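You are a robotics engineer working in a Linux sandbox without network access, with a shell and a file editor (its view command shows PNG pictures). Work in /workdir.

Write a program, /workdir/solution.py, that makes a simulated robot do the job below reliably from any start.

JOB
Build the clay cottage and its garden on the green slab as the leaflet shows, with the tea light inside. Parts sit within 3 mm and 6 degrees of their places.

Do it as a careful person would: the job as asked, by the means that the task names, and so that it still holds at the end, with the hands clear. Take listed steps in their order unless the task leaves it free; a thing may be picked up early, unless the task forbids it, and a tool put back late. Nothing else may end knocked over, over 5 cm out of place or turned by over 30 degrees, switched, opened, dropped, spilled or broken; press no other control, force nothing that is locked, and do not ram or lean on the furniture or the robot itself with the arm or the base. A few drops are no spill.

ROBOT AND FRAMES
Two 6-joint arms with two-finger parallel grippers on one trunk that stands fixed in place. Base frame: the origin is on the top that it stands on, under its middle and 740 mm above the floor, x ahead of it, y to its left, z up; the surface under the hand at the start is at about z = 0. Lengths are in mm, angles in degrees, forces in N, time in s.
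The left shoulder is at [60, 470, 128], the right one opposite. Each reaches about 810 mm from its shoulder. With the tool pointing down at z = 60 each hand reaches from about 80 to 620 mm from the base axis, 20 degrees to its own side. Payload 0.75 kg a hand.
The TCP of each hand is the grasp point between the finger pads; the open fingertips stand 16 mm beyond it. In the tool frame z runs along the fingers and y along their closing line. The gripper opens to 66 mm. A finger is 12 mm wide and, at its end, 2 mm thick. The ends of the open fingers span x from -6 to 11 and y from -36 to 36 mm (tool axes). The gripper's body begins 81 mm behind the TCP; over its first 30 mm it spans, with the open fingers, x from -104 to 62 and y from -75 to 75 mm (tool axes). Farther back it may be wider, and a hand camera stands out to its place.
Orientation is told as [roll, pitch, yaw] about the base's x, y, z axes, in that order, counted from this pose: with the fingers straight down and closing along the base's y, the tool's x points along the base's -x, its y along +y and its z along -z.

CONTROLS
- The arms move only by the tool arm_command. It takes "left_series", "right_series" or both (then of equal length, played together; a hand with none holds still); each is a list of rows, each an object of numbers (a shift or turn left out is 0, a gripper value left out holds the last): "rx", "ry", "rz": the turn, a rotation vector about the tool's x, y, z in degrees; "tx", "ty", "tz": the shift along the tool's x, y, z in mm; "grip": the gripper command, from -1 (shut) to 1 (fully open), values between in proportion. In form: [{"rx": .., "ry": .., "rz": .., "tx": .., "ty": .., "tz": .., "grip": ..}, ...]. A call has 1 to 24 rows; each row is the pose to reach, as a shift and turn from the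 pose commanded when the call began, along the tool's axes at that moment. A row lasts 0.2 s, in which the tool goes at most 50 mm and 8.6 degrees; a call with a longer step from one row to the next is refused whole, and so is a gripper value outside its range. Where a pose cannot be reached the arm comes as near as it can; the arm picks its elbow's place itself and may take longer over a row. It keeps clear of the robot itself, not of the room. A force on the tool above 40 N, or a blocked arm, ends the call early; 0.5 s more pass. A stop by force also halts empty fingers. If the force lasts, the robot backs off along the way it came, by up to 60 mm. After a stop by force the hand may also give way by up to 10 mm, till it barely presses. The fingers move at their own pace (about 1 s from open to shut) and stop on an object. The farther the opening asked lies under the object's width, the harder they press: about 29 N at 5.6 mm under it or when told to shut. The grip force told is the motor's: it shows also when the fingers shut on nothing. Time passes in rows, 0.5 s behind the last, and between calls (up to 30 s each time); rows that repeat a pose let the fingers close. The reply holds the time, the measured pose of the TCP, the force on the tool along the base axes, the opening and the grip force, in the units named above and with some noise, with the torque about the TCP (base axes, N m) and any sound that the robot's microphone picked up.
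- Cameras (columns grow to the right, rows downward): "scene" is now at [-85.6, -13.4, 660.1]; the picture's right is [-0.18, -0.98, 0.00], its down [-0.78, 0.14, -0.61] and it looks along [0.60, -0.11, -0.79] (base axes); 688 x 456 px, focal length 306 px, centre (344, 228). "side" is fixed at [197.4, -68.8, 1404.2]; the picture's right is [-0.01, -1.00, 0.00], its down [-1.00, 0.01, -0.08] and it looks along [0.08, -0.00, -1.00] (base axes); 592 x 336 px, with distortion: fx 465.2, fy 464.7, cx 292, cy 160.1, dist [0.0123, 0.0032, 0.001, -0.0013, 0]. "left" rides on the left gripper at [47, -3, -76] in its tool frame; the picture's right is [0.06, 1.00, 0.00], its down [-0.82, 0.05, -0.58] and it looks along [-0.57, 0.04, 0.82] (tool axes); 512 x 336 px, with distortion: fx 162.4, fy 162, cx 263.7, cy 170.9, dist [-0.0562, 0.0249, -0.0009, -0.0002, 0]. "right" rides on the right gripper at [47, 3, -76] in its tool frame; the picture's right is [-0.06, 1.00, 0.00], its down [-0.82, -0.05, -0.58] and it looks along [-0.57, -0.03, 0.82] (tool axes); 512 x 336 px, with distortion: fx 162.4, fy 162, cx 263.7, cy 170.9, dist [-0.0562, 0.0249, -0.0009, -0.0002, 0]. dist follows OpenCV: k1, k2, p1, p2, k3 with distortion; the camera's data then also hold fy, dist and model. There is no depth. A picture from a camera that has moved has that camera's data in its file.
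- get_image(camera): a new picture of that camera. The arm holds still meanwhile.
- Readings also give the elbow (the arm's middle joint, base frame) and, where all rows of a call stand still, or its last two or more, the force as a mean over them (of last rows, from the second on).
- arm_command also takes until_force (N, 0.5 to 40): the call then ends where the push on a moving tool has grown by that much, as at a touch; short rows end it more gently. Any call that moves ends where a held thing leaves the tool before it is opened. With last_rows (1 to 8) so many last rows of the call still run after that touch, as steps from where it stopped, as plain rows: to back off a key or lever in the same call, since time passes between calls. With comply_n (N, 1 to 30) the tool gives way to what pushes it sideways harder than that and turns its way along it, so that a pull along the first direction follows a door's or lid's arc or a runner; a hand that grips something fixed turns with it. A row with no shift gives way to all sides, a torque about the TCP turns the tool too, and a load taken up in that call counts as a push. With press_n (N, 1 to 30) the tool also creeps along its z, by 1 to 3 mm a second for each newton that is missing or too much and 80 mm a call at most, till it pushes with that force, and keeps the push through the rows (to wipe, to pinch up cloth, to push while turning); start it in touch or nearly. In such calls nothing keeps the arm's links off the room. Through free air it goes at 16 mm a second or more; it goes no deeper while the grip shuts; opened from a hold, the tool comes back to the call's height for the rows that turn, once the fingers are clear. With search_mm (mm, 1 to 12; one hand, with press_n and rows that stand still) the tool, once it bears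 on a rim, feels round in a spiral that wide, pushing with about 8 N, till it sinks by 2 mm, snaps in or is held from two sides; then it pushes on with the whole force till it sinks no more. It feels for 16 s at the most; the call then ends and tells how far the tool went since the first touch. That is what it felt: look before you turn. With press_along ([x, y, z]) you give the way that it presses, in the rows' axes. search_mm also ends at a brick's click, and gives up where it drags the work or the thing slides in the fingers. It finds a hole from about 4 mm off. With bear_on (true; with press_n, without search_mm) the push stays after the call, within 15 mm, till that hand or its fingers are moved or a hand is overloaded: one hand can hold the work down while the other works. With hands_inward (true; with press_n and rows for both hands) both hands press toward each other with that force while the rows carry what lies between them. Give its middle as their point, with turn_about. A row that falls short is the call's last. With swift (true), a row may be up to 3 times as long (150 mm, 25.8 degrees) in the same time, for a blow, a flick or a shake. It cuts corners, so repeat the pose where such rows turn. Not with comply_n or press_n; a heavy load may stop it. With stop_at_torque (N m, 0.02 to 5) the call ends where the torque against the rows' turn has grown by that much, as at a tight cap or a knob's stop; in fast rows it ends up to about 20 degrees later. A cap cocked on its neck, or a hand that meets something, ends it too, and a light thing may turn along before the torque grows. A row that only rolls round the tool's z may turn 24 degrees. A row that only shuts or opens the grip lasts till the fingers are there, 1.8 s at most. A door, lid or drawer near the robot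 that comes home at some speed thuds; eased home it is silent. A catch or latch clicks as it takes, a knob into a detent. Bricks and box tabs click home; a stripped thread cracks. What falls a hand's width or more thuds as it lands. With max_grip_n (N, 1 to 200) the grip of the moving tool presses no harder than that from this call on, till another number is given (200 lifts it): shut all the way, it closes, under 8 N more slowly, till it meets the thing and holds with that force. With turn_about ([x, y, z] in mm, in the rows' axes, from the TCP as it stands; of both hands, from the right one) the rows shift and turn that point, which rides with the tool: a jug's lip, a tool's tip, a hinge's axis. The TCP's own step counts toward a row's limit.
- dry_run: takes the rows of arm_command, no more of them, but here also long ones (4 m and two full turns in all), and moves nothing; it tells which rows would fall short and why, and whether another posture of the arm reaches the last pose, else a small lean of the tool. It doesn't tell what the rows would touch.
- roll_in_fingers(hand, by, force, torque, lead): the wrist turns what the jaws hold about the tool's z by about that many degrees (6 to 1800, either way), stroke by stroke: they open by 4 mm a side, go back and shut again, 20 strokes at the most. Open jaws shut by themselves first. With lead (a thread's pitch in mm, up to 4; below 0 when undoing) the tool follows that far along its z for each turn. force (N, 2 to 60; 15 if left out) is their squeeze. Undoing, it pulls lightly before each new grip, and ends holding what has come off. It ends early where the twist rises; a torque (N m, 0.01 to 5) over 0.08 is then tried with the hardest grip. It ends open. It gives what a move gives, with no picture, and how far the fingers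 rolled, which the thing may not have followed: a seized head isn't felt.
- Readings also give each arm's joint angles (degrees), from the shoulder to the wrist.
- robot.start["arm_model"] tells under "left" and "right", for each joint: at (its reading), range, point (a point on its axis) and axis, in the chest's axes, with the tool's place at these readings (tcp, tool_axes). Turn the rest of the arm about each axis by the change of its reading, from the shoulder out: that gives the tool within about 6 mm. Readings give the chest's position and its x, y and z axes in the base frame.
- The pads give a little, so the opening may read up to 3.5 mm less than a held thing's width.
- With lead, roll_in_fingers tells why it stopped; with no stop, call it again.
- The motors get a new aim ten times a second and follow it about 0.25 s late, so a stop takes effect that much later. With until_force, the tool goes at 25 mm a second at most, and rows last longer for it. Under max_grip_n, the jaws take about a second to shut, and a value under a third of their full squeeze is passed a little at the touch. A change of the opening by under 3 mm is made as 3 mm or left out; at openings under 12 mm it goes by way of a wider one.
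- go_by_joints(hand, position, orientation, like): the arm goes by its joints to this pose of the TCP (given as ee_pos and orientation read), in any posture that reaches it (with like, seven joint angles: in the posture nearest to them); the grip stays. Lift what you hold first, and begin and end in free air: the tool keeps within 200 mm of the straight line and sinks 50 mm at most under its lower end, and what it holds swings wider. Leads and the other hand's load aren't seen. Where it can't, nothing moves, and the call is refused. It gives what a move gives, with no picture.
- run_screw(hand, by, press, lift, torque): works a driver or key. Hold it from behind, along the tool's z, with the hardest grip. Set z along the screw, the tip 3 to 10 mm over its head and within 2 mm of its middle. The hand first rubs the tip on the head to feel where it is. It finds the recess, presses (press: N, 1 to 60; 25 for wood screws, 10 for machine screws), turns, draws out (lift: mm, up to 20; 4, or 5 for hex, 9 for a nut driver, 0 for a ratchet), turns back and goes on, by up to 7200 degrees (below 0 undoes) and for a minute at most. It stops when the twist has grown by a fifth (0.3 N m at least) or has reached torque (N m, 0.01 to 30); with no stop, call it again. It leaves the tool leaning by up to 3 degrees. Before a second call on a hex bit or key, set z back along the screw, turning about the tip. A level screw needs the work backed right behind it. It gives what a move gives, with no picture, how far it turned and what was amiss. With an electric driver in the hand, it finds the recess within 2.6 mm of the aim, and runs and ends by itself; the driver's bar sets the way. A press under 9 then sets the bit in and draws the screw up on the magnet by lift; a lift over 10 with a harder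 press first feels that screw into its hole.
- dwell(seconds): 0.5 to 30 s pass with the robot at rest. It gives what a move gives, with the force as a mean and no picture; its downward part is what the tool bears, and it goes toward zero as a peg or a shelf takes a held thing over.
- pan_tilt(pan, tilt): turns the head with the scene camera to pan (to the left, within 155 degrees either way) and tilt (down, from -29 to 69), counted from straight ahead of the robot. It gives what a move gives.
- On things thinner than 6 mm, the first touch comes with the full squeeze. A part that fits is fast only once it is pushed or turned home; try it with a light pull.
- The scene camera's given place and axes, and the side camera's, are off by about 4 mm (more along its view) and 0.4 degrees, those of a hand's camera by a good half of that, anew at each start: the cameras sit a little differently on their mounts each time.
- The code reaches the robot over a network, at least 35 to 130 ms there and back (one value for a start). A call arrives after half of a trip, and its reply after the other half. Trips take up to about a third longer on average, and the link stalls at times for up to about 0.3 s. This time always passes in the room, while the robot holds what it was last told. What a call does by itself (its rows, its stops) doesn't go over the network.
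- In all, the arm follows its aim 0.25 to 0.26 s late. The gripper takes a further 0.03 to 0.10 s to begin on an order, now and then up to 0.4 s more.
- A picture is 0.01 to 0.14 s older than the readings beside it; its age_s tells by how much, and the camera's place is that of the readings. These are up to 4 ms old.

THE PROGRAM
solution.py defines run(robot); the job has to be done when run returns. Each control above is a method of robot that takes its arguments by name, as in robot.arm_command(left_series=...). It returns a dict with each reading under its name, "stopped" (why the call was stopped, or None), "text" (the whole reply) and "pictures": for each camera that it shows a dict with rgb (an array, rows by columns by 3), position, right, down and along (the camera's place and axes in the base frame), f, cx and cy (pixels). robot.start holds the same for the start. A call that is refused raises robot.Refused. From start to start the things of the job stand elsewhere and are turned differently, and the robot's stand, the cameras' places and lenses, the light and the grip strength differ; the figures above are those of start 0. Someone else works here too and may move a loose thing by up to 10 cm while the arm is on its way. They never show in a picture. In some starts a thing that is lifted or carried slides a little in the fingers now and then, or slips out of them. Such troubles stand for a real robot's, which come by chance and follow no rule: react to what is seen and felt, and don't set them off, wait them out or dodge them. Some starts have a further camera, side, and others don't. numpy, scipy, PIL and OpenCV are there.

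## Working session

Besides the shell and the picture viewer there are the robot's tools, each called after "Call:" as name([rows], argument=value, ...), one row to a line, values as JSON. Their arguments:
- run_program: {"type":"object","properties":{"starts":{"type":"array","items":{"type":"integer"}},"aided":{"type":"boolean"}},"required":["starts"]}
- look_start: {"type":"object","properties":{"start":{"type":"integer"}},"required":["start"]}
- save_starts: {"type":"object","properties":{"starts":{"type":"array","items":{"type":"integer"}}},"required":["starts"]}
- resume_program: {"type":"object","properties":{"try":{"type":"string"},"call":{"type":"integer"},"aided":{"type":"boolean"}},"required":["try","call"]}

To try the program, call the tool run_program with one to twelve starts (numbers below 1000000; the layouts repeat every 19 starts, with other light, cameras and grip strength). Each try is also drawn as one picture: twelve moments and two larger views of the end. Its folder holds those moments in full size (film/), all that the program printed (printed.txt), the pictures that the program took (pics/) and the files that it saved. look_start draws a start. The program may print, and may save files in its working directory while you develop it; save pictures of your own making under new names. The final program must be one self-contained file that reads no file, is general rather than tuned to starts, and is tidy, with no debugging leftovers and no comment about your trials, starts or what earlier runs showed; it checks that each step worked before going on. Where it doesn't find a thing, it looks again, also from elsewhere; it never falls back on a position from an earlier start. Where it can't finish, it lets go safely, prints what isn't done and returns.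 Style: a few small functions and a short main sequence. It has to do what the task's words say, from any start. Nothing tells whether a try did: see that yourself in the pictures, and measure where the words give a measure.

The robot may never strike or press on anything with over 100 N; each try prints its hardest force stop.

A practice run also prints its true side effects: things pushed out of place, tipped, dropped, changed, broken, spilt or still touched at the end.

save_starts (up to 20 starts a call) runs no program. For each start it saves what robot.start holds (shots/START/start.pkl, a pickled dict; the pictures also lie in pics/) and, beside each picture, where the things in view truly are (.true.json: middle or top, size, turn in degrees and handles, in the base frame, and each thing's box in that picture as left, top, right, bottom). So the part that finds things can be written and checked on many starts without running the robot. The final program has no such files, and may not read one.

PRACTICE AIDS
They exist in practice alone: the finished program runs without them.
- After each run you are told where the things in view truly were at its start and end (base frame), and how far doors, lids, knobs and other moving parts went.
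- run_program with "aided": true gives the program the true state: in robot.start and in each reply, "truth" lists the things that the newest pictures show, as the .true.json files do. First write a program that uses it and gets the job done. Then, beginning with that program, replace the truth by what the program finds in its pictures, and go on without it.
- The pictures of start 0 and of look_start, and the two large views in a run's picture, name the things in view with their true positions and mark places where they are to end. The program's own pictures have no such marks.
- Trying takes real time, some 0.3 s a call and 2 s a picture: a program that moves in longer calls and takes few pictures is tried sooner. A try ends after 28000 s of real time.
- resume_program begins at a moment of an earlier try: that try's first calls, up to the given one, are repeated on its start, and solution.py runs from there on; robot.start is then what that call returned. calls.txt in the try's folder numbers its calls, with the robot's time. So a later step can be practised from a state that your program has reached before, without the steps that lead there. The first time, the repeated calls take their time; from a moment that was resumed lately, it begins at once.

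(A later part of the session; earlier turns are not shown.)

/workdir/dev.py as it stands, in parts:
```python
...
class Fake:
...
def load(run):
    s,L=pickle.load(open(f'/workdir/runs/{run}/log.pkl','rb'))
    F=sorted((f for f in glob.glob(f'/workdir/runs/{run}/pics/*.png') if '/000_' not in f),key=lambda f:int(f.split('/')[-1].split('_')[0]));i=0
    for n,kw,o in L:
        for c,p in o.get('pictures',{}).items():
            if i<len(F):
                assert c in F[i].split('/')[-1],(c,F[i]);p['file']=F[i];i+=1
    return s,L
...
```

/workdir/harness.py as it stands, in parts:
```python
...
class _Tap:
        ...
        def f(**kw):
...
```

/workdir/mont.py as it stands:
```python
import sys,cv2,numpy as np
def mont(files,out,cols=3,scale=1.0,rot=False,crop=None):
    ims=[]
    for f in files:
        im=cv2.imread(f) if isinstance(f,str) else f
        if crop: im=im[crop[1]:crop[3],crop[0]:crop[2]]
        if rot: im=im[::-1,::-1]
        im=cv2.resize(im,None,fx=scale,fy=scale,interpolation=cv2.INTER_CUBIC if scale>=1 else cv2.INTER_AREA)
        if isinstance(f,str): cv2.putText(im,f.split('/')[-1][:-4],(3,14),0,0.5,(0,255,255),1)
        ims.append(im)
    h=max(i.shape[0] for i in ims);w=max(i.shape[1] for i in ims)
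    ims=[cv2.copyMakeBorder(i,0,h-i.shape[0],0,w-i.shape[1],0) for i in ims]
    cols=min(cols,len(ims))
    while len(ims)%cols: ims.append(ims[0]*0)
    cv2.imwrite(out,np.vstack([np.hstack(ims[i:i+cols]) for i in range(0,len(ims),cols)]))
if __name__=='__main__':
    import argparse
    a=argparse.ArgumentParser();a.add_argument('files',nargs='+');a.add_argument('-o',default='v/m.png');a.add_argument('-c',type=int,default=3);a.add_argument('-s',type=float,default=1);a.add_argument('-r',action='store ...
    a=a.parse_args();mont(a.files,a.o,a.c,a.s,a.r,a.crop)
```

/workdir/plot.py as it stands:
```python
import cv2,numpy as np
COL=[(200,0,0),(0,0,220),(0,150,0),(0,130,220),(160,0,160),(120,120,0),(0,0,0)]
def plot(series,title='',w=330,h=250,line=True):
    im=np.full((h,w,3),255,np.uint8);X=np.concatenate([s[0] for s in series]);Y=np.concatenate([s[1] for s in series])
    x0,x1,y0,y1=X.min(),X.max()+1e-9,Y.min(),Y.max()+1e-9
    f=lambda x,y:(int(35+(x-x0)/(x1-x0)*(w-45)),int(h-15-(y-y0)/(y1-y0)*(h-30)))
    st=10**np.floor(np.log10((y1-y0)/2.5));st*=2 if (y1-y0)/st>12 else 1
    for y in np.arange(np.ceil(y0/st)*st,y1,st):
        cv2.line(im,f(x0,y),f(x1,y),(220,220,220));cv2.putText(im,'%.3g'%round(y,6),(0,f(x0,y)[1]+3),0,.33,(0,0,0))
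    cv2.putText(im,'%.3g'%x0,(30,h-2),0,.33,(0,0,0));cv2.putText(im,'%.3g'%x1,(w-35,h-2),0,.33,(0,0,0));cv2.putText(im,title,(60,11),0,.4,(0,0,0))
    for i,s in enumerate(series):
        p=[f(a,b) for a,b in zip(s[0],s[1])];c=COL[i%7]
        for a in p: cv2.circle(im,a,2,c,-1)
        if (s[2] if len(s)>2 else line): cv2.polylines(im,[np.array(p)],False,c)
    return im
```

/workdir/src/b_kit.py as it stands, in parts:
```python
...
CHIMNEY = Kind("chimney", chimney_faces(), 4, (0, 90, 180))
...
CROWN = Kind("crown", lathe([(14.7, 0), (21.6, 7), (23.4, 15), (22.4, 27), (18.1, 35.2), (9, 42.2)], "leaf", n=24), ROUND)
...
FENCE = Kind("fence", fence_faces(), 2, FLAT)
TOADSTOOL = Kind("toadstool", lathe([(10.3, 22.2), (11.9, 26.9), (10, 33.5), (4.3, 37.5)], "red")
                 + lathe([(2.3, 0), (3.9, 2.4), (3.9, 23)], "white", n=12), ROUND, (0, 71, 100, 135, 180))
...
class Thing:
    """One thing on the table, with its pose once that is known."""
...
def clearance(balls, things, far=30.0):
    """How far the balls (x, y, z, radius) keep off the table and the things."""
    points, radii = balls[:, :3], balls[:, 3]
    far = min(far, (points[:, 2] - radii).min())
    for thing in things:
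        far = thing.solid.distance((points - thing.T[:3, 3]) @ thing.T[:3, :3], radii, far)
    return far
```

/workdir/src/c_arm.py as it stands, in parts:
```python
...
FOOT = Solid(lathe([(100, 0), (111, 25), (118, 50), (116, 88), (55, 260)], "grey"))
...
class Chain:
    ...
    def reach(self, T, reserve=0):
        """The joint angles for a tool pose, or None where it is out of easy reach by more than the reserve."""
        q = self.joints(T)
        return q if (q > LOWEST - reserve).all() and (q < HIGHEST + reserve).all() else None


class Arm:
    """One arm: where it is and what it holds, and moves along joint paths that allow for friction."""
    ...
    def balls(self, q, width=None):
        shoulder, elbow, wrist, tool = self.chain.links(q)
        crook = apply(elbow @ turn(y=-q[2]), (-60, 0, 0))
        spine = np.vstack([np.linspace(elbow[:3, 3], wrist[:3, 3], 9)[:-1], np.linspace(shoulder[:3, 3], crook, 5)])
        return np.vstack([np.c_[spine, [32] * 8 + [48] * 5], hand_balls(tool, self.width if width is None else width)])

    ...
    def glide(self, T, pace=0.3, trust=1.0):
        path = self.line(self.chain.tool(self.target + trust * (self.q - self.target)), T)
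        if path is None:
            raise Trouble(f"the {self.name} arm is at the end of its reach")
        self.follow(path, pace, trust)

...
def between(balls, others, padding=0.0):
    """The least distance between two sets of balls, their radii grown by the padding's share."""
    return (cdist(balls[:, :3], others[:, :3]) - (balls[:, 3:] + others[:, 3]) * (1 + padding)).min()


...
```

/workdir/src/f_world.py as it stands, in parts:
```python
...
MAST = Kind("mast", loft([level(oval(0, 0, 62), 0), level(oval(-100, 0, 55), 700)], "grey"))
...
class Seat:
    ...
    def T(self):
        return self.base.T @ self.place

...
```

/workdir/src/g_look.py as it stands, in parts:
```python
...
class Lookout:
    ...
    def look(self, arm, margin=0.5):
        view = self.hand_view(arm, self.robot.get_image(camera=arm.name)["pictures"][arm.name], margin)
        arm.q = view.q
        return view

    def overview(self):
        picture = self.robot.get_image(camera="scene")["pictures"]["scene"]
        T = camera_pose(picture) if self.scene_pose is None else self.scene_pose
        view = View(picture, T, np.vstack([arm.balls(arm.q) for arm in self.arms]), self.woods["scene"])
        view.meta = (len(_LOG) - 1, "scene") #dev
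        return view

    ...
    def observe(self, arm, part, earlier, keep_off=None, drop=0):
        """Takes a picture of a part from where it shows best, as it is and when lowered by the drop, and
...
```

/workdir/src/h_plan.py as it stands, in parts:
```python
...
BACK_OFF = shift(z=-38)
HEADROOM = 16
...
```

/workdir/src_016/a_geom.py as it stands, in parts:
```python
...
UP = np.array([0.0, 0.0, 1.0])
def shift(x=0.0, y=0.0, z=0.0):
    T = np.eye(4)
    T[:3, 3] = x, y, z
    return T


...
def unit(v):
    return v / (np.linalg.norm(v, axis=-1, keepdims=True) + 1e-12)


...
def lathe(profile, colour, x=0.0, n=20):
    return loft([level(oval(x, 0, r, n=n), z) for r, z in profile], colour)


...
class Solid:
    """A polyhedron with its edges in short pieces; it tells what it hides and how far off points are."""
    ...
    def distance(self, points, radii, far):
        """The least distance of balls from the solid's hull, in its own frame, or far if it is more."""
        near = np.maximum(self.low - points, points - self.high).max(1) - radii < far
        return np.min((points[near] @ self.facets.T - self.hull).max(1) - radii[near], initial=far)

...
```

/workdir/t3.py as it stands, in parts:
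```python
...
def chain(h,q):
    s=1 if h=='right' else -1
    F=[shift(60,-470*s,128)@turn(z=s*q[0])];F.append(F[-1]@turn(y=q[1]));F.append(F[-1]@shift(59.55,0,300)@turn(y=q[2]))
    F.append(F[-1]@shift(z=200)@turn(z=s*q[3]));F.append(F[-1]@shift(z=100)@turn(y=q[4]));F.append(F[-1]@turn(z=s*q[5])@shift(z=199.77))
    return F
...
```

```bash
cd /workdir && cat > t27.py <<'EOF'
from dev import *
A={h:Arm(Fake(0),h) for h in('left','right')};D=pickle.load(open('v/dry.pkl','rb'))
for profs in ([[(100,0),(111,25),(118,50),(116,88),(88,112)]],[[(100,0),(111,25),(118,50),(116,90),(60,150)]],[[(100,0),(111,25),(118,50),(116,88),(88,112)],[(90,112),(75,190),(55,260)]],[[(100,0),(111,25),(118,50),(116,90),(60,180)]]):
    F=[Solid(lathe(p,'grey')) for p in profs];R=[]
    for h,q,hit in D:
        a=A[h];b=a.balls(q,66);fa,ua,hand=np.split(b,(8,13))
        R.append((hit,min(f.distance(hand[:,:3]-a.nominal.stand[:3,3]*(1,1,0),hand[:,3],30) for f in F),between(hand,ua)-30,between(hand[:1],fa)+20,clearance(b,[Thing(MAST,np.eye(4))])))
    R=np.array(R);m=R[:,1:].min(1)
    print('hit margins',np.sort(m[R[:,0]==1])[-12:],'free flagged',(R[R[:,0]==0,1]<0).sum(),(R[:,0]==0).sum())
EOF
python t27.py; cat runs/016_start9/printed.txt
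```

```text
hit margins [-3.64 -3.56 -3.36 -3.26 -2.59 -2.31 -2.11 -1.74 -1.16 -0.59 -0.05  0.43] free flagged 122 6679
hit margins [-4.47 -3.85 -3.64 -3.56 -3.32 -3.3  -2.9  -2.65 -1.83 -1.23 -0.62  0.4 ] free flagged 228 6679
hit margins [-4.94 -3.84 -3.56 -3.36 -3.26 -2.59 -2.31 -2.11 -1.74 -1.16 -0.59  0.43] free flagged 496 6679
hit margins [-5.03 -4.65 -4.06 -3.85 -3.56 -3.17 -2.9  -2.65 -1.83 -1.23 -0.62  0.4 ] free flagged 338 6679
33 10 -60 92b(-20) 96b(-18) 96b(-18) 96b(-18) 92b(-21)
33 10 -45 100b(-16) 108b(-12) 108b(-12) 104b(-14) 100b(-17)
33 10 -30 108b(-11) 112b(-8) 112b(-8) 108b(-12) 108b(-12)
33 10 -15 116b(-27) 120b(-23) 120b(-22) 120b(-22) 116b(-26)
33 10 0 136b(-35) 140b(-31) 140b(-31) 136b(-34) 132b(-38)
33 26 -60 112b(-8) 116b(-4) 116b(-4) 112b(-9) 108b(-12)
33 26 -45 112b(-8) 116b(-4) 116b(-4) 112b(-9) 112b(-8)
33 26 -30 116b(-4) 120b(0) 120b(0) 116b(-5) 112b(-8)
33 26 -15 116b(-22) 120b(-18) 120b(-17) 116b(-21) 116b(-21)
33 26 0 132b(-34) 136b(-30) 136b(-30) 132b(-33) 132b(-33)
33 60 -60 116b(-4) 120b(0) 124b(3) 120b(-1) 116b(-4)
33 60 -45 116b(-4) 124b(3) 124b(3) 120b(-1) 116b(-4)
33 60 -30 116b(-4) 124b(3) 124b(2) 120b(-1) 116b(-4)
33 60 -15 116b(-11) 120b(-7) 124b(-3) 116b(-10) 116b(-10)
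33 60 0 120b(-35) 124b(-31) 124b(-30) 120b(-34) 120b(-34)
66 26 -60 112b(-5) 112b(-5) 112b(-4) 112b(-4) 108b(-8)
66 26 -45 112b(-5) 116b(-1) 112b(-5) 112b(-4) 112b(-4)
66 26 -30 112b(-5) 116b(-1) 112b(-5) 116b(0) 112b(-4)
66 26 -15 116b(-22) 116b(-21) 116b(-21) 116b(-21) 112b(-25)
66 26 0 132b(-34) 132b(-34) 128b(-37) 132b(-33) 128b(-37)
```

```bash
cd /workdir && python rep.py <<'EOF'
<<<< src/c_arm.py
    def anchor(self, q):
====
    def raised(self, T, rise):
        """A tool pose lifted by the rise, and drawn off the arm's own foot if it is close to that."""
        outward = (T[:3, 3] - self.nominal.stand[:3, 3]) * (1, 1, 0)
        return shift(*rise * UP + unit(outward) * max(0, 140 - np.linalg.norm(outward))) @ T

    def anchor(self, q):
>>>>
<<<< src/h_plan.py
    postures = [arm.chain.reach(pose) for pose in (tool, shift(z=rise) @ tool, tool @ BACK_OFF, tool @ shift(z=-18))]
====
    postures = [arm.chain.reach(pose) for pose in (tool, arm.raised(tool, rise), tool @ BACK_OFF, tool @ shift(z=-18))]
>>>>
<<<< src/i_work.py
        arm.glide(shift(z=rise) @ arm.tool, 0.15, trust=0)
====
        arm.glide(arm.raised(arm.tool, rise), 0.15, trust=0)
>>>>
EOF
python t17.py 9; time ./par.sh mock.py 3 9
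```

```text
9 te:r0 do:r30 ba:l30 do:l30 ga:r50 ga:r40 ro:r15 ch:r15 tr:r15 cr:r30 fe:r50@-14>l40@-14 to:l30 to:r70_r30 to:r-30 14s
The cottage and its garden are built.
3 [867] real 225.91 cpu 224.01 arm_command (487 19) go_by_joints (31 0.1) pan_tilt (1 0) get_image (276 23.6) dwell (72 0) unfilled: [] hits 5
Trying again: the left camera gets no view of the toadstool.
Trying again: the left camera gets no view of the toadstool.
Trying again: no grasp brings the toadstool to its place.
Trying again: no grasp brings the toadstool to its place.
Trying again: no grasp brings the toadstool to its place.
Trying again: no grasp brings the toadstool to its place.
Trying again: no grasp brings the toadstool to its place.
Trying again: no grasp brings the toadstool to its place.
Trying again: no grasp brings the toadstool to its place.
Trying again: no grasp brings the toadstool to its place.
Trying again: no grasp brings the toadstool to its place.
Trying again: no grasp brings the toadstool to its place.
Stopping: the toadstool could not be put in its place.
Not done: toadstool.
9 [1010] real 358.96 cpu 357.43 arm_command (553 22.9) go_by_joints (43 0.2) pan_tilt (1 0) get_image (326 27) dwell (87 0) unfilled: ['toadstool'] hits 9
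real	5m59.519s
user	9m39.796s
sys	0m2.737s
```

```bash
cd /workdir && grep -n "MOCK HIT\|no plain\|review" mock/3/notes.txt mock/9/notes.txt | cut -c1-200; grep -A200 "FILL toadstool" mock/9/notes.txt | grep -v "gauge\|stand merit\| at \|over gate" | cut -c1-190 | head -60
```

```text
mock/3/notes.txt:182:[408] MOCK HIT right roof -2.01
mock/3/notes.txt:185:[419] MOCK HIT right roof -7.05
mock/3/notes.txt:186:[419] MOCK HIT right roof -3.31
mock/3/notes.txt:214:[468] MOCK HIT left roof -4.26
mock/3/notes.txt:215:[468] MOCK HIT left roof -2.05
mock/3/notes.txt:365:[867] review roof (-0.06 -0.06 0.34 -0.03 0.02 -0.03) 1083.85 (0.8 0.75 0.74 0.83 0.82 0.74)
mock/3/notes.txt:366:[867] review chimney (-0.19 0.06 0.1 -0.15 0.19 0.07) 340.41 (0.84 0.79 0.74 0.73 0.79 0.69)
mock/3/notes.txt:367:[867] review trunk (-0.5 0.19 0.53 0.25 -0.02 0) 10.93 (0.45 0.45 0.45 0.74 0.6 0.45)
mock/3/notes.txt:368:[867] review crown (-0.34 -0.14 -0.47 0 0 0) 192.08 (0.87 0.9 0.92 0.93 0.9 0.89)
mock/3/notes.txt:369:[867] review fence (0.1 0.15 -0.06 0.48 0.05 0.08) 405.82 (0.73 0.79 0.56 0.74 0.7 0.69)
mock/3/notes.txt:370:[867] review toadstool (-0.02 -0.14 0.07 -0.16 -0.19 0) 80.05 (0.78 0.91 0.45 0.86 0.87 0.92)
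mock/3/notes.txt:371:[867] review toadstool (-0.26 -0.14 0.02 -0.06 0.39 0) 111.94 (0.89 0.91 0.85 0.91 0.92 0.91)
mock/3/notes.txt:372:[867] review toadstool (-0.26 0.04 0.18 0.04 0.18 0) 60.12 (0.45 0.91 0.45 0.45 0.92 0.86) #135
mock/9/notes.txt:182:[420] MOCK HIT right roof -1.98
mock/9/notes.txt:183:[420] MOCK HIT right roof -1.90
mock/9/notes.txt:184:[420] MOCK HIT right roof -1.90
mock/9/notes.txt:185:[421] MOCK HIT right roof -2.31
mock/9/notes.txt:186:[421] MOCK HIT right roof -1.79
mock/9/notes.txt:187:[421] MOCK HIT right roof -1.79
mock/9/notes.txt:188:[422] MOCK HIT right roof -1.61
mock/9/notes.txt:213:[457] MOCK HIT right roof -6.39
mock/9/notes.txt:214:[457] MOCK HIT right roof -2.23
mock/9/notes.txt:289:[620] no plain way left (37.1 36.3 73.3 47 85.9 68.8) (88.8 19.1 120.5 -91.7 57.1 -44.3) 30.00 20.49
[767] ==== FILL toadstool
[773] locate toadstool (142.8 -183.8 17.9) 0.85 0.93 from (139 -181.5 27.8) #126
[773] route left 30 (0 0 26) seat
[778] recheck (-0.36 0.07 0.08 -0.18 0.62 0.09) 0.94 #127
[782] shut 22.50 (-0.01 -0.16 -0.57 0.07 -0.18 -0.15)
[813] inspect 0.86 (0.08 0.01 0.09 0.15 -0.42 0) #134
[819] refresh sl87 ra65 bl63 ba38 do65 ga49 ga40 do45 ro77 tr45 fe51 cr56 te45 ch62 to87 to68 to82 #135
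[819] ==== FILL toadstool
[825] locate toadstool (123.5 -230.7 12.8) 95.97 0.90 from (123.4 -230.9 13.2) #136
[825] route right 70 (0 0 26) seat right 30 (0 0 26) seat
[830] recheck (-0.1 0.08 0.5 -0.13 0.31 0.03) 0.94 #137
[834] shut 22.50 (0.36 -0.28 0.22 0.07 -0.12 0.01)
[839] TROUBLE the left camera gets no view of the toadstool
[843] refresh sl87 ra65 bl63 ba38 do64 ga49 ga40 do45 ro77 tr45 fe51 cr56 te45 ch63 to76 to68 to82 #138
[843] ==== FILL toadstool
[843] route right 70 (0 0 26) seat right 30 (0 0 26) seat
[846] TROUBLE the left camera gets no view of the toadstool
[850] refresh sl87 ra65 bl63 ba37 do65 ga49 ga40 do45 ro77 tr45 fe51 cr55 te45 ch62 to81 to68 to83 #139
[850] ==== FILL toadstool
[862] refresh sl87 ra65 bl63 ba38 do64 ga49 ga40 do45 ro77 tr45 fe50 cr56 te45 ch61 to34 to69 to82
[862] spot toadstool (177.8 -52 26.6) 135.00 0.65 (12.8 12.5 12.5 12.8 12.5 -7.3 -7.7 -7.4 -3.4 0) #140
[862] ==== FILL toadstool
[868] locate toadstool (177.7 -50.7 25.7) 0.84 0.94 from (177.8 -52 26.6) #141
[868] route right 30 (0 0 26) seat
[873] recheck (-0.39 -0.31 0.05 -0.6 0.96 -0.76) 0.93 #142
[877] shut 22.50 (0.48 0.31 -0.33 0.04 -0.05 0.05)
[904] inspect 0.91 (-0.1 -0.09 0.05 -0.18 0.15 0) #147
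[911] refresh sl88 ra65 bl63 ba38 do64 ga49 ga40 do45 ro76 tr45 fe50 cr57 te45 ch63 to79 to68 to83 #148
[911] ==== FILL toadstool
[917] locate toadstool (106.2 -364.8 17.7) 0.78 0.93 from (108.2 -367.2 17.6) #149
[917] TROUBLE no grasp brings the toadstool to its place
[921] refresh sl88 ra65 bl63 ba37 do64 ga49 ga39 do45 ro76 tr45 fe51 cr57 te45 ch62 to79 to77 to82 #150
[921] ==== FILL toadstool
[927] locate toadstool (106.2 -364.7 17.8) 0.82 0.93 from (106.2 -364.8 17.7) #151
[927] TROUBLE no grasp brings the toadstool to its place
[931] refresh sl88 ra65 bl63 ba38 do64 ga49 ga41 do45 ro76 tr45 fe51 cr57 te45 ch61 to79 to78 to83 #152
[931] ==== FILL toadstool
[937] locate toadstool (106.2 -364.8 17.8) 0.86 0.94 from (106.2 -364.7 17.8) #153
[937] TROUBLE no grasp brings the toadstool to its place
[941] refresh sl88 ra65 bl63 ba38 do64 ga49 ga40 do45 ro76 tr45 fe50 cr57 te45 ch63 to79 to78 to82 #154
[941] ==== FILL toadstool
[947] locate toadstool (106.2 -364.7 17.8) 0.78 0.94 from (106.2 -364.8 17.8) #155
[947] TROUBLE no grasp brings the toadstool to its place
[951] refresh sl88 ra65 bl63 ba37 do64 ga49 ga41 do45 ro76 tr45 fe50 cr57 te45 ch63 to79 to78 to82 #156
[951] ==== FILL toadstool
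[957] locate toadstool (106.2 -364.8 17.6) 0.51 0.94 from (106.2 -364.7 17.8) #157
[957] TROUBLE no grasp brings the toadstool to its place
[961] refresh sl88 ra65 bl63 ba38 do64 ga49 ga40 do45 ro76 tr45 fe51 cr57 te45 ch62 to79 to78 to82 #158
[961] ==== FILL toadstool
[967] locate toadstool (106.2 -364.7 17.7) 0.61 0.93 from (106.2 -364.8 17.6) #159
[967] TROUBLE no grasp brings the toadstool to its place
[971] refresh sl88 ra65 bl63 ba37 do64 ga49 ga41 do45 ro76 tr45 fe50 cr57 te45 ch63 to79 to77 to83 #160
[971] ==== FILL toadstool
[977] locate toadstool (106.2 -364.8 17.7) 0.95 0.93 from (106.2 -364.7 17.7) #161
[977] TROUBLE no grasp brings the toadstool to its place
[981] refresh sl88 ra65 bl63 ba37 do64 ga49 ga41 do45 ro76 tr45 fe50 cr57 te45 ch64 to79 to78 to83 #162
[981] ==== FILL toadstool
[987] locate toadstool (106.2 -364.8 17.8) 0.81 0.94 from (106.2 -364.8 17.7) #163
[987] TROUBLE no grasp brings the toadstool to its place
[991] refresh sl88 ra65 bl63 ba38 do64 ga49 ga40 do45 ro76 tr45 fe50 cr57 te45 ch61 to79 to78 to82 #164
```

```bash
cd /workdir && python rep.py <<'EOF'
<<<< src/c_arm.py
        own = min(FOOT.distance(hand[:, :3] - self.nominal.stand[:3, 3] * (1, 1, 0), hand[:, 3], 30),
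====
        own = min(FOOT.distance(hand[:, :3] - self.chain.stand[:3, 3] * (1, 1, 0), hand[:, 3], 30),
>>>>
<<<<
        outward = (T[:3, 3] - self.nominal.stand[:3, 3]) * (1, 1, 0)
====
        outward = (T[:3, 3] - self.chain.stand[:3, 3]) * (1, 1, 0)
>>>>
<<<< src/i_work.py
        own = self.lookout.look(arm)
        beside = self.lookout.observe(arm.other, arm.held, [own], keep_off, HEADROOM)
        return [self.lookout.look(arm), beside]
====
        own = self.lookout.look(arm)
        with contextlib.suppress(Trouble):
            return [own, self.lookout.observe(arm.other, arm.held, [own], keep_off, HEADROOM)]
        return [own, self.lookout.overview()]
>>>>
<<<< src/h_plan.py
                extra, start = serving(rest)[hand]
====
                extra, start = serving(rest)[hand]
                extra += abs(rest.T[1, 3]) / 60
>>>>
<<<< src/g_look.py
        for seat in sum(table.steps[3:], []):
            part = table.built[seat]
====
        for seat in [seat for seat in table.built if seat.kind in (CHIMNEY, CROWN, FENCE, TOADSTOOL)]:
            part = table.built[seat]
>>>>
EOF
python t17.py 9; ./mk.sh
```

```text
9 te:r0 do:r30 ba:l30 do:l30 ga:r50 ga:r40 ro:r15 ch:r15 tr:r15 cr:r30 fe:r50@-14>l40@-14 to:l30 to:r70_r30 to:r-30 16s
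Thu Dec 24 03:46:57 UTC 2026
```

Call:
run_program(starts=[20,21,22,23,27,28,29,31,34,35,36,37], aided=true)

```text
start 20: the simulator could not run this start; take another

start 21: the program did not end by itself; ended at 67 s after 28 calls; force stops 0; side effects: none; picture: runs/017_start21/film.png
truly, at the start (base frame, mm): green clay garden slab middle [361.0, 0.0, 19.0], turned -90.0 degrees; battery tea light middle [195.0, -28.0, 23.0], turned 31.0 degrees; cottage back wall middle [476.0, 230.0, 46.0], turned -90.0 degrees; cottage doorway wall middle [421.0, 230.0, 46.0], turned -90.0 degrees; blue clay door middle [256.0, 230.0, 42.0], turned -90.0 degrees; cottage gable wall middle [366.0, 230.0, 57.0], turned -90.0 degrees; cottage gable wall middle [311.0, 230.0, 57.0], turned -90.0 degrees; red clay roof middle [456.0, -210.0, 41.0], turned -90.0 degrees; square clay chimney middle [512.0, -384.0, 25.0], turned 18.0 degrees; clay tree trunk middle [446.0, -385.0, 44.0], turned -90.0 degrees; clay tree crown middle [341.0, -200.0, 30.0], turned -90.0 degrees; white clay fence middle [381.0, -355.0, 36.0], turned -90.0 degrees; red clay toadstool middle [249.0, -127.0, 27.0], turned -9.0 degrees; red clay toadstool middle [188.0, -256.0, 18.0], turned -130.0 degrees; red clay toadstool middle [228.0, -206.0, 26.0], turned 136.0 degrees; slab rack middle [371.0, 230.0, 18.0], turned -90.0 degrees
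truly, at the end (base frame, mm): green clay garden slab middle [361.0, 0.0, 19.0], turned -90.0 degrees; battery tea light middle [195.0, -28.0, 23.0], turned 31.0 degrees; cottage back wall middle [476.0, 230.0, 46.0], turned -90.0 degrees; cottage doorway wall middle [421.0, 230.0, 46.0], turned -90.0 degrees; blue clay door middle [256.0, 230.0, 42.0], turned -90.0 degrees; cottage gable wall middle [366.0, 230.0, 57.0], turned -90.0 degrees; cottage gable wall middle [311.0, 230.0, 57.0], turned -90.0 degrees; red clay roof middle [456.0, -210.0, 41.0], turned -90.0 degrees; square clay chimney middle [512.0, -384.0, 25.0], turned 18.0 degrees; clay tree trunk middle [446.0, -385.0, 44.0], turned -90.0 degrees; clay tree crown middle [341.0, -200.0, 30.0], turned -90.0 degrees; white clay fence middle [381.0, -355.0, 36.0], turned -90.0 degrees; red clay toadstool middle [249.0, -127.0, 27.0], turned -9.0 degrees; red clay toadstool middle [188.0, -256.0, 18.0], turned -130.0 degrees; red clay toadstool middle [228.0, -206.0, 26.0], turned 136.0 degrees; cottage ware board middle [371.0, 0.0, 5.0], turned -90.0 degrees

start 22: the program ran to its end; ended at 2601 s after 1278 calls; force stops 0; side effects: none; picture: runs/017_start22/film.png
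truly, at the start (base frame, mm): green clay garden slab middle [366.0, 16.0, 19.0], turned -14.0 degrees; battery tea light middle [154.0, 42.0, 17.0], turned 178.0 degrees; cottage back wall middle [476.0, 230.0, 46.0], turned -90.0 degrees; cottage doorway wall middle [421.0, 230.0, 46.0], turned -90.0 degrees; blue clay door middle [256.0, 230.0, 42.0], turned -90.0 degrees; cottage gable wall middle [366.0, 230.0, 57.0], turned -90.0 degrees; cottage gable wall middle [311.0, 230.0, 57.0], turned -90.0 degrees; red clay roof middle [467.0, -182.0, 41.0], turned -84.0 degrees; square clay chimney middle [531.0, -301.0, 25.0], turned -117.0 degrees; clay tree trunk middle [446.0, -385.0, 44.0], turned -90.0 degrees; clay tree crown middle [341.0, -200.0, 30.0], turned -90.0 degrees; white clay fence middle [381.0, -355.0, 36.0], turned -90.0 degrees; red clay toadstool middle [136.0, -80.0, 9.0], turned -115.0 degrees; red clay toadstool middle [179.0, -358.0, 18.0], turned -17.0 degrees; red clay toadstool middle [169.0, -193.0, 18.0], turned -21.0 degrees; slab rack middle [371.0, 230.0, 18.0], turned -90.0 degrees
truly, at the end (base frame, mm): green clay garden slab middle [366.0, 16.0, 19.0], turned -14.0 degrees; battery tea light middle [342.0, 40.0, 40.0], turned -149.0 degrees; cottage back wall middle [350.0, 72.0, 49.0], turned -14.0 degrees; cottage doorway wall middle [334.0, 10.0, 49.0], turned -14.0 degrees; blue clay door middle [320.0, 13.0, 40.0], turned -15.0 degrees; cottage gable wall middle [384.0, 30.0, 71.0], turned -105.0 degrees; cottage gable wall middle [301.0, 51.0, 71.0], turned -104.0 degrees; red clay roof middle [342.0, 41.0, 103.0], turned -15.0 degrees; square clay chimney middle [368.0, 34.0, 139.0], turned -14.0 degrees; clay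 tree trunk middle [450.0, 31.0, 46.0], turned 76.0 degrees; clay tree crown middle [450.0, 30.0, 84.0], turned -143.0 degrees; white clay fence middle [408.0, -54.0, 38.0], turned 166.0 degrees; red clay toadstool middle [267.0, -16.0, 35.0], turned -165.0 degrees; red clay toadstool middle [347.0, -48.0, 35.0], turned -135.0 degrees; red clay toadstool middle [447.0, -23.0, 35.0], turned -117.0 degrees; garden pieces block middle [360.0, -356.0, 18.0], turned -90.0 degrees
Trying again: the crown is not where it was seen.
Trying again: the crown doesn't go in.
The cottage and its garden are built.

start 23: the program ran to its end; ended at 2567 s after 1149 calls; force stops 0; side effects: none; picture: runs/017_start23/film.png
truly, at the start (base frame, mm): green clay garden slab middle [385.0, 11.0, 19.0], turned 100.0 degrees; battery tea light middle [116.0, -192.0, 17.0], turned -58.0 degrees; cottage back wall middle [476.0, 230.0, 46.0], turned -90.0 degrees; cottage doorway wall middle [421.0, 230.0, 46.0], turned -90.0 degrees; blue clay door middle [256.0, 230.0, 42.0], turned -90.0 degrees; cottage gable wall middle [366.0, 230.0, 57.0], turned -90.0 degrees; cottage gable wall middle [311.0, 230.0, 57.0], turned -90.0 degrees; red clay roof middle [456.0, -210.0, 41.0], turned -90.0 degrees; square clay chimney middle [555.0, -301.0, 16.0], turned 64.0 degrees; clay tree trunk middle [446.0, -385.0, 44.0], turned -90.0 degrees; clay tree crown middle [341.0, -200.0, 30.0], turned -90.0 degrees; white clay fence middle [381.0, -355.0, 36.0], turned -90.0 degrees; red clay toadstool middle [171.0, -326.0, 18.0], turned 80.0 degrees; red clay toadstool middle [195.0, -441.0, 18.0], turned -145.0 degrees; red clay toadstool middle [199.0, -392.0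, 18.0], turned -147.0 degrees; garden pieces block middle [361.0, -355.0, 18.0], turned -90.0 degrees
truly, at the end (base frame, mm): green clay garden slab middle [385.0, 11.0, 19.0], turned 100.0 degrees; battery tea light middle [373.0, -22.0, 40.0], turned -139.0 degrees; cottage back wall middle [340.0, -27.0, 49.0], turned -80.0 degrees; cottage doorway wall middle [403.0, -17.0, 49.0], turned 100.0 degrees; blue clay door middle [407.0, -31.0, 40.0], turned -80.0 degrees; cottage gable wall middle [378.0, -65.0, 71.0], turned 9.0 degrees; cottage gable wall middle [364.0, 20.0, 71.0], turned 10.0 degrees; red clay roof middle [371.0, -23.0, 103.0], turned 100.0 degrees; square clay chimney middle [367.0, 3.0, 139.0], turned -170.0 degrees; clay tree trunk middle [337.0, 82.0, 46.0], turned -20.0 degrees; clay tree crown middle [337.0, 82.0, 84.0], turned 160.0 degrees; white clay fence middle [433.0, 78.0, 38.0], turned 100.0 degrees; red clay toadstool middle [388.0, 101.0, 35.0], turned -105.0 degrees; red clay toadstool middle [454.0, -66.0, 35.0], turned 135.0 degrees; red clay toadstool middle [452.0, 19.0, 35.0], turned 46.0 degrees; garden pieces block middle [360.0, -356.0, 18.0], turned -90.0 degrees
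Trying again: the right arm was stopped: None.
Trying again: the chimney is not where it was seen.
Trying again: the chimney has moved.
Trying again: the chimney is not where it was seen.
Trying again: the chimney is not where it was seen.
Trying again: the chimney is not where it was seen.
Trying again: the chimney is not where it was seen.
Trying again: the chimney is not where it was seen.
Trying again: the chimney is not where it was seen.
Trying again: the chimney is not where it was seen.
Trying again: the chimney is not where it was seen.
Stopping: the chimney could not be put in its place.
Not done: chimney.

start 27: the simulator could not run this start; take another

start 28: the program ran to its end; ended at 2074 s after 901 calls; force stops 0; side effects: none; picture: runs/017_start28/film.png
truly, at the start (base frame, mm): green clay garden slab middle [357.0, -35.0, 19.0], turned 107.0 degrees; battery tea light middle [108.0, -10.0, 17.0], turned 177.0 degrees; cottage back wall middle [426.0, 180.0, 46.0], turned -90.0 degrees; cottage doorway wall middle [371.0, 180.0, 46.0], turned -90.0 degrees; blue clay door middle [206.0, 180.0, 42.0], turned -90.0 degrees; cottage gable wall middle [316.0, 180.0, 57.0], turned -90.0 degrees; cottage gable wall middle [261.0, 180.0, 57.0], turned -90.0 degrees; red clay roof middle [406.0, -260.0, 41.0], turned -90.0 degrees; square clay chimney middle [518.0, -322.0, 16.0], turned -130.0 degrees; clay tree trunk middle [396.0, -435.0, 44.0], turned -90.0 degrees; clay tree crown middle [291.0, -250.0, 30.0], turned -90.0 degrees; white clay fence middle [331.0, -405.0, 36.0], turned -90.0 degrees; red clay toadstool middle [151.0, -181.0, 18.0], turned 105.0 degrees; red clay toadstool middle [115.0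, -362.0, 18.0], turned -84.0 degrees; red clay toadstool middle [132.0, -228.0, 13.0], turned -80.0 degrees; slab rack middle [321.0, 180.0, 18.0], turned -90.0 degrees
truly, at the end (base frame, mm): green clay garden slab middle [357.0, -35.0, 19.0], turned 107.0 degrees; battery tea light middle [349.0, -68.0, 40.0], turned -162.0 degrees; cottage back wall middle [319.0, -78.0, 49.0], turned -73.0 degrees; cottage doorway wall middle [380.0, -59.0, 49.0], turned 107.0 degrees; blue clay door middle [384.0, -73.0, 40.0], turned -73.0 degrees; cottage gable wall middle [362.0, -109.0, 71.0], turned -163.0 degrees; cottage gable wall middle [337.0, -27.0, 71.0], turned -163.0 degrees; red clay roof middle [349.0, -67.0, 103.0], turned 107.0 degrees; square clay chimney middle [342.0, -42.0, 139.0], turned -72.0 degrees; clay tree trunk middle [301.0, 29.0, 46.0], turned -13.0 degrees; clay tree crown middle [302.0, 29.0, 84.0], turned 120.0 degrees; white clay fence middle [396.0, 37.0, 38.0], turned 107.0 degrees; red clay toadstool middle [349.0, 54.0, 35.0], turned 109.0 degrees; red clay toadstool middle [436.0, -103.0, 35.0], turned 155.0 degrees; red clay toadstool middle [422.0, -18.0, 35.0], turned -138.0 degrees; garden pieces block middle [310.0, -406.0, 18.0], turned -90.0 degrees
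The cottage and its garden are built.

start 29: the program did not end by itself; ended at 99 s after 41 calls; force stops 0; side effects: none; picture: runs/017_start29/film.png
truly, at the start (base frame, mm): green clay garden slab middle [354.0, 18.0, 19.0], turned -77.0 degrees; battery tea light middle [208.0, -103.0, 26.0], turned 163.0 degrees; cottage back wall middle [476.0, 230.0, 46.0], turned -90.0 degrees; cottage doorway wall middle [421.0, 230.0, 46.0], turned -90.0 degrees; blue clay door middle [256.0, 230.0, 42.0], turned -90.0 degrees; cottage gable wall middle [366.0, 230.0, 57.0], turned -90.0 degrees; cottage gable wall middle [311.0, 230.0, 57.0], turned -90.0 degrees; red clay roof middle [456.0, -210.0, 41.0], turned -90.0 degrees; square clay chimney middle [511.0, -394.0, 25.0], turned 139.0 degrees; clay tree trunk middle [446.0, -385.0, 44.0], turned -90.0 degrees; clay tree crown middle [341.0, -200.0, 30.0], turned -90.0 degrees; white clay fence middle [381.0, -355.0, 36.0], turned -90.0 degrees; red clay toadstool middle [253.0, -157.0, 27.0], turned 25.0 degrees; red clay toadstool middle [188.0, -393.0, 9.0], turned 97.0 degrees; red clay toadstool middle [195.0, -234.0, 18.0], turned 11.0 degrees; cottage ware board middle [371.0, 0.0, 5.0], turned -90.0 degrees
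truly, at the end (base frame, mm): green clay garden slab middle [354.0, 18.0, 19.0], turned -77.0 degrees; battery tea light middle [208.0, -103.0, 26.0], turned 163.0 degrees; cottage back wall middle [476.0, 230.0, 46.0], turned -90.0 degrees; cottage doorway wall middle [421.0, 230.0, 46.0], turned -90.0 degrees; blue clay door middle [256.0, 230.0, 42.0], turned -90.0 degrees; cottage gable wall middle [366.0, 230.0, 57.0], turned -90.0 degrees; cottage gable wall middle [311.0, 230.0, 57.0], turned -90.0 degrees; red clay roof middle [456.0, -210.0, 41.0], turned -90.0 degrees; square clay chimney middle [511.0, -394.0, 25.0], turned 139.0 degrees; clay tree trunk middle [446.0, -385.0, 44.0], turned -90.0 degrees; clay tree crown middle [341.0, -200.0, 30.0], turned -90.0 degrees; white clay fence middle [381.0, -355.0, 36.0], turned -90.0 degrees; red clay toadstool middle [253.0, -157.0, 27.0], turned 25.0 degrees; red clay toadstool middle [188.0, -393.0, 9.0], turned 97.0 degrees; red clay toadstool middle [195.0, -234.0, 18.0], turned 11.0 degrees; garden pieces block middle [361.0, -355.0, 18.0], turned -90.0 degrees

start 31: the simulator could not run this start; take another

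start 34: the simulator could not run this start; take another

start 35: the program ran to its end; ended at 1589 s after 630 calls; force stops 0; side effects: none; picture: runs/017_start35/film.png
truly, at the start (base frame, mm): green clay garden slab middle [361.0, 0.0, 19.0], turned -90.0 degrees; battery tea light middle [239.0, 11.0, 26.0], turned 11.0 degrees; cottage back wall middle [476.0, 230.0, 46.0], turned -90.0 degrees; cottage doorway wall middle [421.0, 230.0, 46.0], turned -90.0 degrees; blue clay door middle [256.0, 230.0, 42.0], turned -90.0 degrees; cottage gable wall middle [366.0, 230.0, 57.0], turned -90.0 degrees; cottage gable wall middle [311.0, 230.0, 57.0], turned -90.0 degrees; red clay roof middle [456.0, -210.0, 41.0], turned -90.0 degrees; square clay chimney middle [568.0, -326.0, 10.0], turned -92.0 degrees; clay tree trunk middle [446.0, -385.0, 44.0], turned -90.0 degrees; clay tree crown middle [341.0, -200.0, 30.0], turned -90.0 degrees; white clay fence middle [381.0, -355.0, 36.0], turned -90.0 degrees; red clay toadstool middle [172.0, -202.0, 18.0], turned 35.0 degrees; red clay toadstool middle [253.0, -221.0, 27.0], turned -173.0 degrees; red clay toadstool middle [170.0, -321.0, 18.0], turned -50.0 degrees; slab rack middle [371.0, 230.0, 18.0], turned -90.0 degrees
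truly, at the end (base frame, mm): green clay garden slab middle [361.0, 0.0, 19.0], turned -90.0 degrees; battery tea light middle [379.0, 30.0, 40.0], turned 14.0 degrees; cottage back wall middle [412.0, 30.0, 49.0], turned -90.0 degrees; cottage doorway wall middle [348.0, 30.0, 49.0], turned -90.0 degrees; blue clay door middle [348.0, 44.0, 40.0], turned -90.0 degrees; cottage gable wall middle [380.0, -13.0, 71.0], turned 0.0 degrees; cottage gable wall middle [380.0, 72.0, 71.0], turned 0.0 degrees; red clay roof middle [380.0, 31.0, 103.0], turned -90.0 degrees; square clay chimney middle [568.0, -326.0, 10.0], turned -92.0 degrees; clay tree trunk middle [446.0, -385.0, 44.0], turned -90.0 degrees; clay tree crown middle [341.0, -200.0, 30.0], turned -90.0 degrees; white clay fence middle [381.0, -355.0, 36.0], turned -90.0 degrees; red clay toadstool middle [172.0, -202.0, 18.0], turned 35.0 degrees; red clay toadstool middle [253.0, -221.0, 27.0], turned -173.0 degrees; red clay toadstool middle [170.0, -321.0, 18.0], turned -50.0 degrees; garden pieces block middle [361.0, -355.0, 18.0], turned -90.0 degrees
Trying again: the door doesn't go in.
Trying again: no grasp brings the chimney to its place.
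Trying again: no grasp brings the chimney to its place.
Trying again: no grasp brings the chimney to its place.
Trying again: no grasp brings the chimney to its place.
Trying again: no grasp brings the chimney to its place.
Trying again: no grasp brings the chimney to its place.
Trying again: no grasp brings the chimney to its place.
Trying again: no grasp brings the chimney to its place.
Trying again: no grasp brings the chimney to its place.
Trying again: no grasp brings the chimney to its place.
Stopping: the chimney could not be put in its place.
Not done: chimney, trunk, crown, fence, toadstool, toadstool, toadstool.

start 36: the simulator could not run this start; take another

start 37: the simulator could not run this start; take another
```

```bash
cd /workdir; free -m; cat /sys/fs/cgroup/memory.max /sys/fs/cgroup/memory.peak /sys/fs/cgroup/memory.events 2>/dev/null; ls runs/017_start21 runs/017_start20 runs/017_start29; cat runs/017_start21/printed.txt; tail -3 runs/017_start21/calls.txt | cut -c1-200; for r in 22 23 28 35; do tail -1 runs/017_start$r/notes.txt; done; python ev.py runs/017_start{22,23,28,35}; df -h /workdir /tmp
```

```text
               total        used        free      shared  buff/cache   available
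Mem:            3984         353        3581          13         275        3631
Swap:              0           0           0
runs/017_start20:
pics
printed.txt
solution.py

runs/017_start21:
calls.txt
film
film.png
pics
printed.txt
solution.py

runs/017_start29:
calls.txt
film
film.png
pics
printed.txt
solution.py
26 65.9 s arm_command
27 67.0 s dwell
28 67.1 s get_image
[1278] real 5875.26 cpu 461.69 arm_command (741 3598.1) go_by_joints (40 49.5) pan_tilt (1 0.71) get_image (406 706.5) dwell (90 165.4)
[1149] real 5385.05 cpu 415.48 arm_command (654 2560.2) go_by_joints (46 53.1) pan_tilt (1 0.67) get_image (342 764.8) dwell (106 778.8)
[901] real 4746.61 cpu 354.44 arm_command (524 2426.3) go_by_joints (30 38.9) pan_tilt (1 0.82) get_image (276 1225.6) dwell (70 243)
[630] real 4251.55 cpu 560.07 arm_command (342 1993.7) go_by_joints (28 36.2) pan_tilt (1 0.84) get_image (197 397.3) dwell (62 610.6)
017_start22 do:0.1/0 te:1.0/0 do:0.6/0 ba:1.0/0 ga:1.6/0 ga:1.2/0 ro:0.8/0 ch:1.6/0 tr:0.2/0 cr:1.1/0 fe:0.4/0 to:0.8/0 to:0.8/0 to:0.8/0 | slab moved [0. 0.] 0.0 calls 1278
017_start23 do:1.2/0 te:0.6/0 do:1.3/2 ba:1.0/2 ga:2.2/0 ga:1.3/0 ro:2.0/0 ch:1.3/0 tr:0.3/0 cr:0.3/0 fe:1.0/0 to:1.0/0 to:1.1/0 to:0.9/0 | slab moved [0. 0.] 0.0 calls 1149
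017_start28 do:0.7/0 te:1.1/0 do:1.0/0 ba:1.1/0 ga:1.5/0 ga:1.4/0 ro:2.0/0 ch:2.3/1 tr:0.5/0 cr:1.3/0 fe:0.7/0 to:1.0/0 to:0.8/0 to:1.0/0 | slab moved [0. 0.] 0.0 calls 901
017_start35 do:1.0/0 te:0.1/0 do:1.0/0 ba:1.0/0 ga:1.5/0 ga:1.1/1 ro:1.4/0 ch:401.6/90!! tr:311.1/0!! cr:144.3/0!! fe:307.1/0!! to:160.8/0!! to:227.9/0!! to:313.6/0!! | slab moved [0. 0.] 0.0 calls 630
Filesystem      Size  Used Avail Use% Mounted on
/dev/vda        252G  3.0G   79G   4% /
/dev/vda        252G  3.0G   79G   4% /
```

```bash
cd /workdir && (dmesg 2>/dev/null | grep -i "killed process\|out of memory" | tail -12 | cut -c1-200); cat runs/017_start20/printed.txt; ls runs/017_start20/pics | wc -l; ls -la --time-style=full-iso runs/017_start{20,21,27,29,31,34,36,37}/printed.txt | cut -c25-; for r in 20 27 31 34 36 37; do ls -lt --time-style=full-iso runs/017_start$r/pics | sed -n 2p | cut -c25-; done; ls -ltr --time-style=full-iso runs/017_start28/pics | awk 'NR%50==2{print $7,$9}'
```

```text
44
 0 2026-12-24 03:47:45.984634791 +0000 runs/017_start20/printed.txt
 0 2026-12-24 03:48:38.920447551 +0000 runs/017_start21/printed.txt
 0 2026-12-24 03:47:46.085505329 +0000 runs/017_start27/printed.txt
 0 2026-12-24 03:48:11.650263821 +0000 runs/017_start29/printed.txt
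 0 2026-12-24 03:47:45.678390927 +0000 runs/017_start31/printed.txt
 0 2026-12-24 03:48:12.338263790 +0000 runs/017_start34/printed.txt
 0 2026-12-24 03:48:10.670263865 +0000 runs/017_start36/printed.txt
 0 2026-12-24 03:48:12.178263797 +0000 runs/017_start37/printed.txt
    275 1970-01-01 00:00:00.000000000 +0000 000_left.json
    274 1970-01-01 00:00:00.000000000 +0000 000_left.json
    274 1970-01-01 00:00:00.000000000 +0000 000_left.json
    273 1970-01-01 00:00:00.000000000 +0000 000_left.json
    274 1970-01-01 00:00:00.000000000 +0000 000_left.json
    273 1970-01-01 00:00:00.000000000 +0000 000_left.json
00:00:00.000000000 941_right.png
00:00:00.000000000 860_scene.png
00:00:00.000000000 773_left.png
00:00:00.000000000 688_right.png
00:00:00.000000000 605_left.png
00:00:00.000000000 521_right.png
00:00:00.000000000 448_left.png
00:00:00.000000000 372_right.png
00:00:00.000000000 281_left.png
00:00:00.000000000 202_right.png
00:00:00.000000000 113_right.png
00:00:00.000000000 007_scene.png
```

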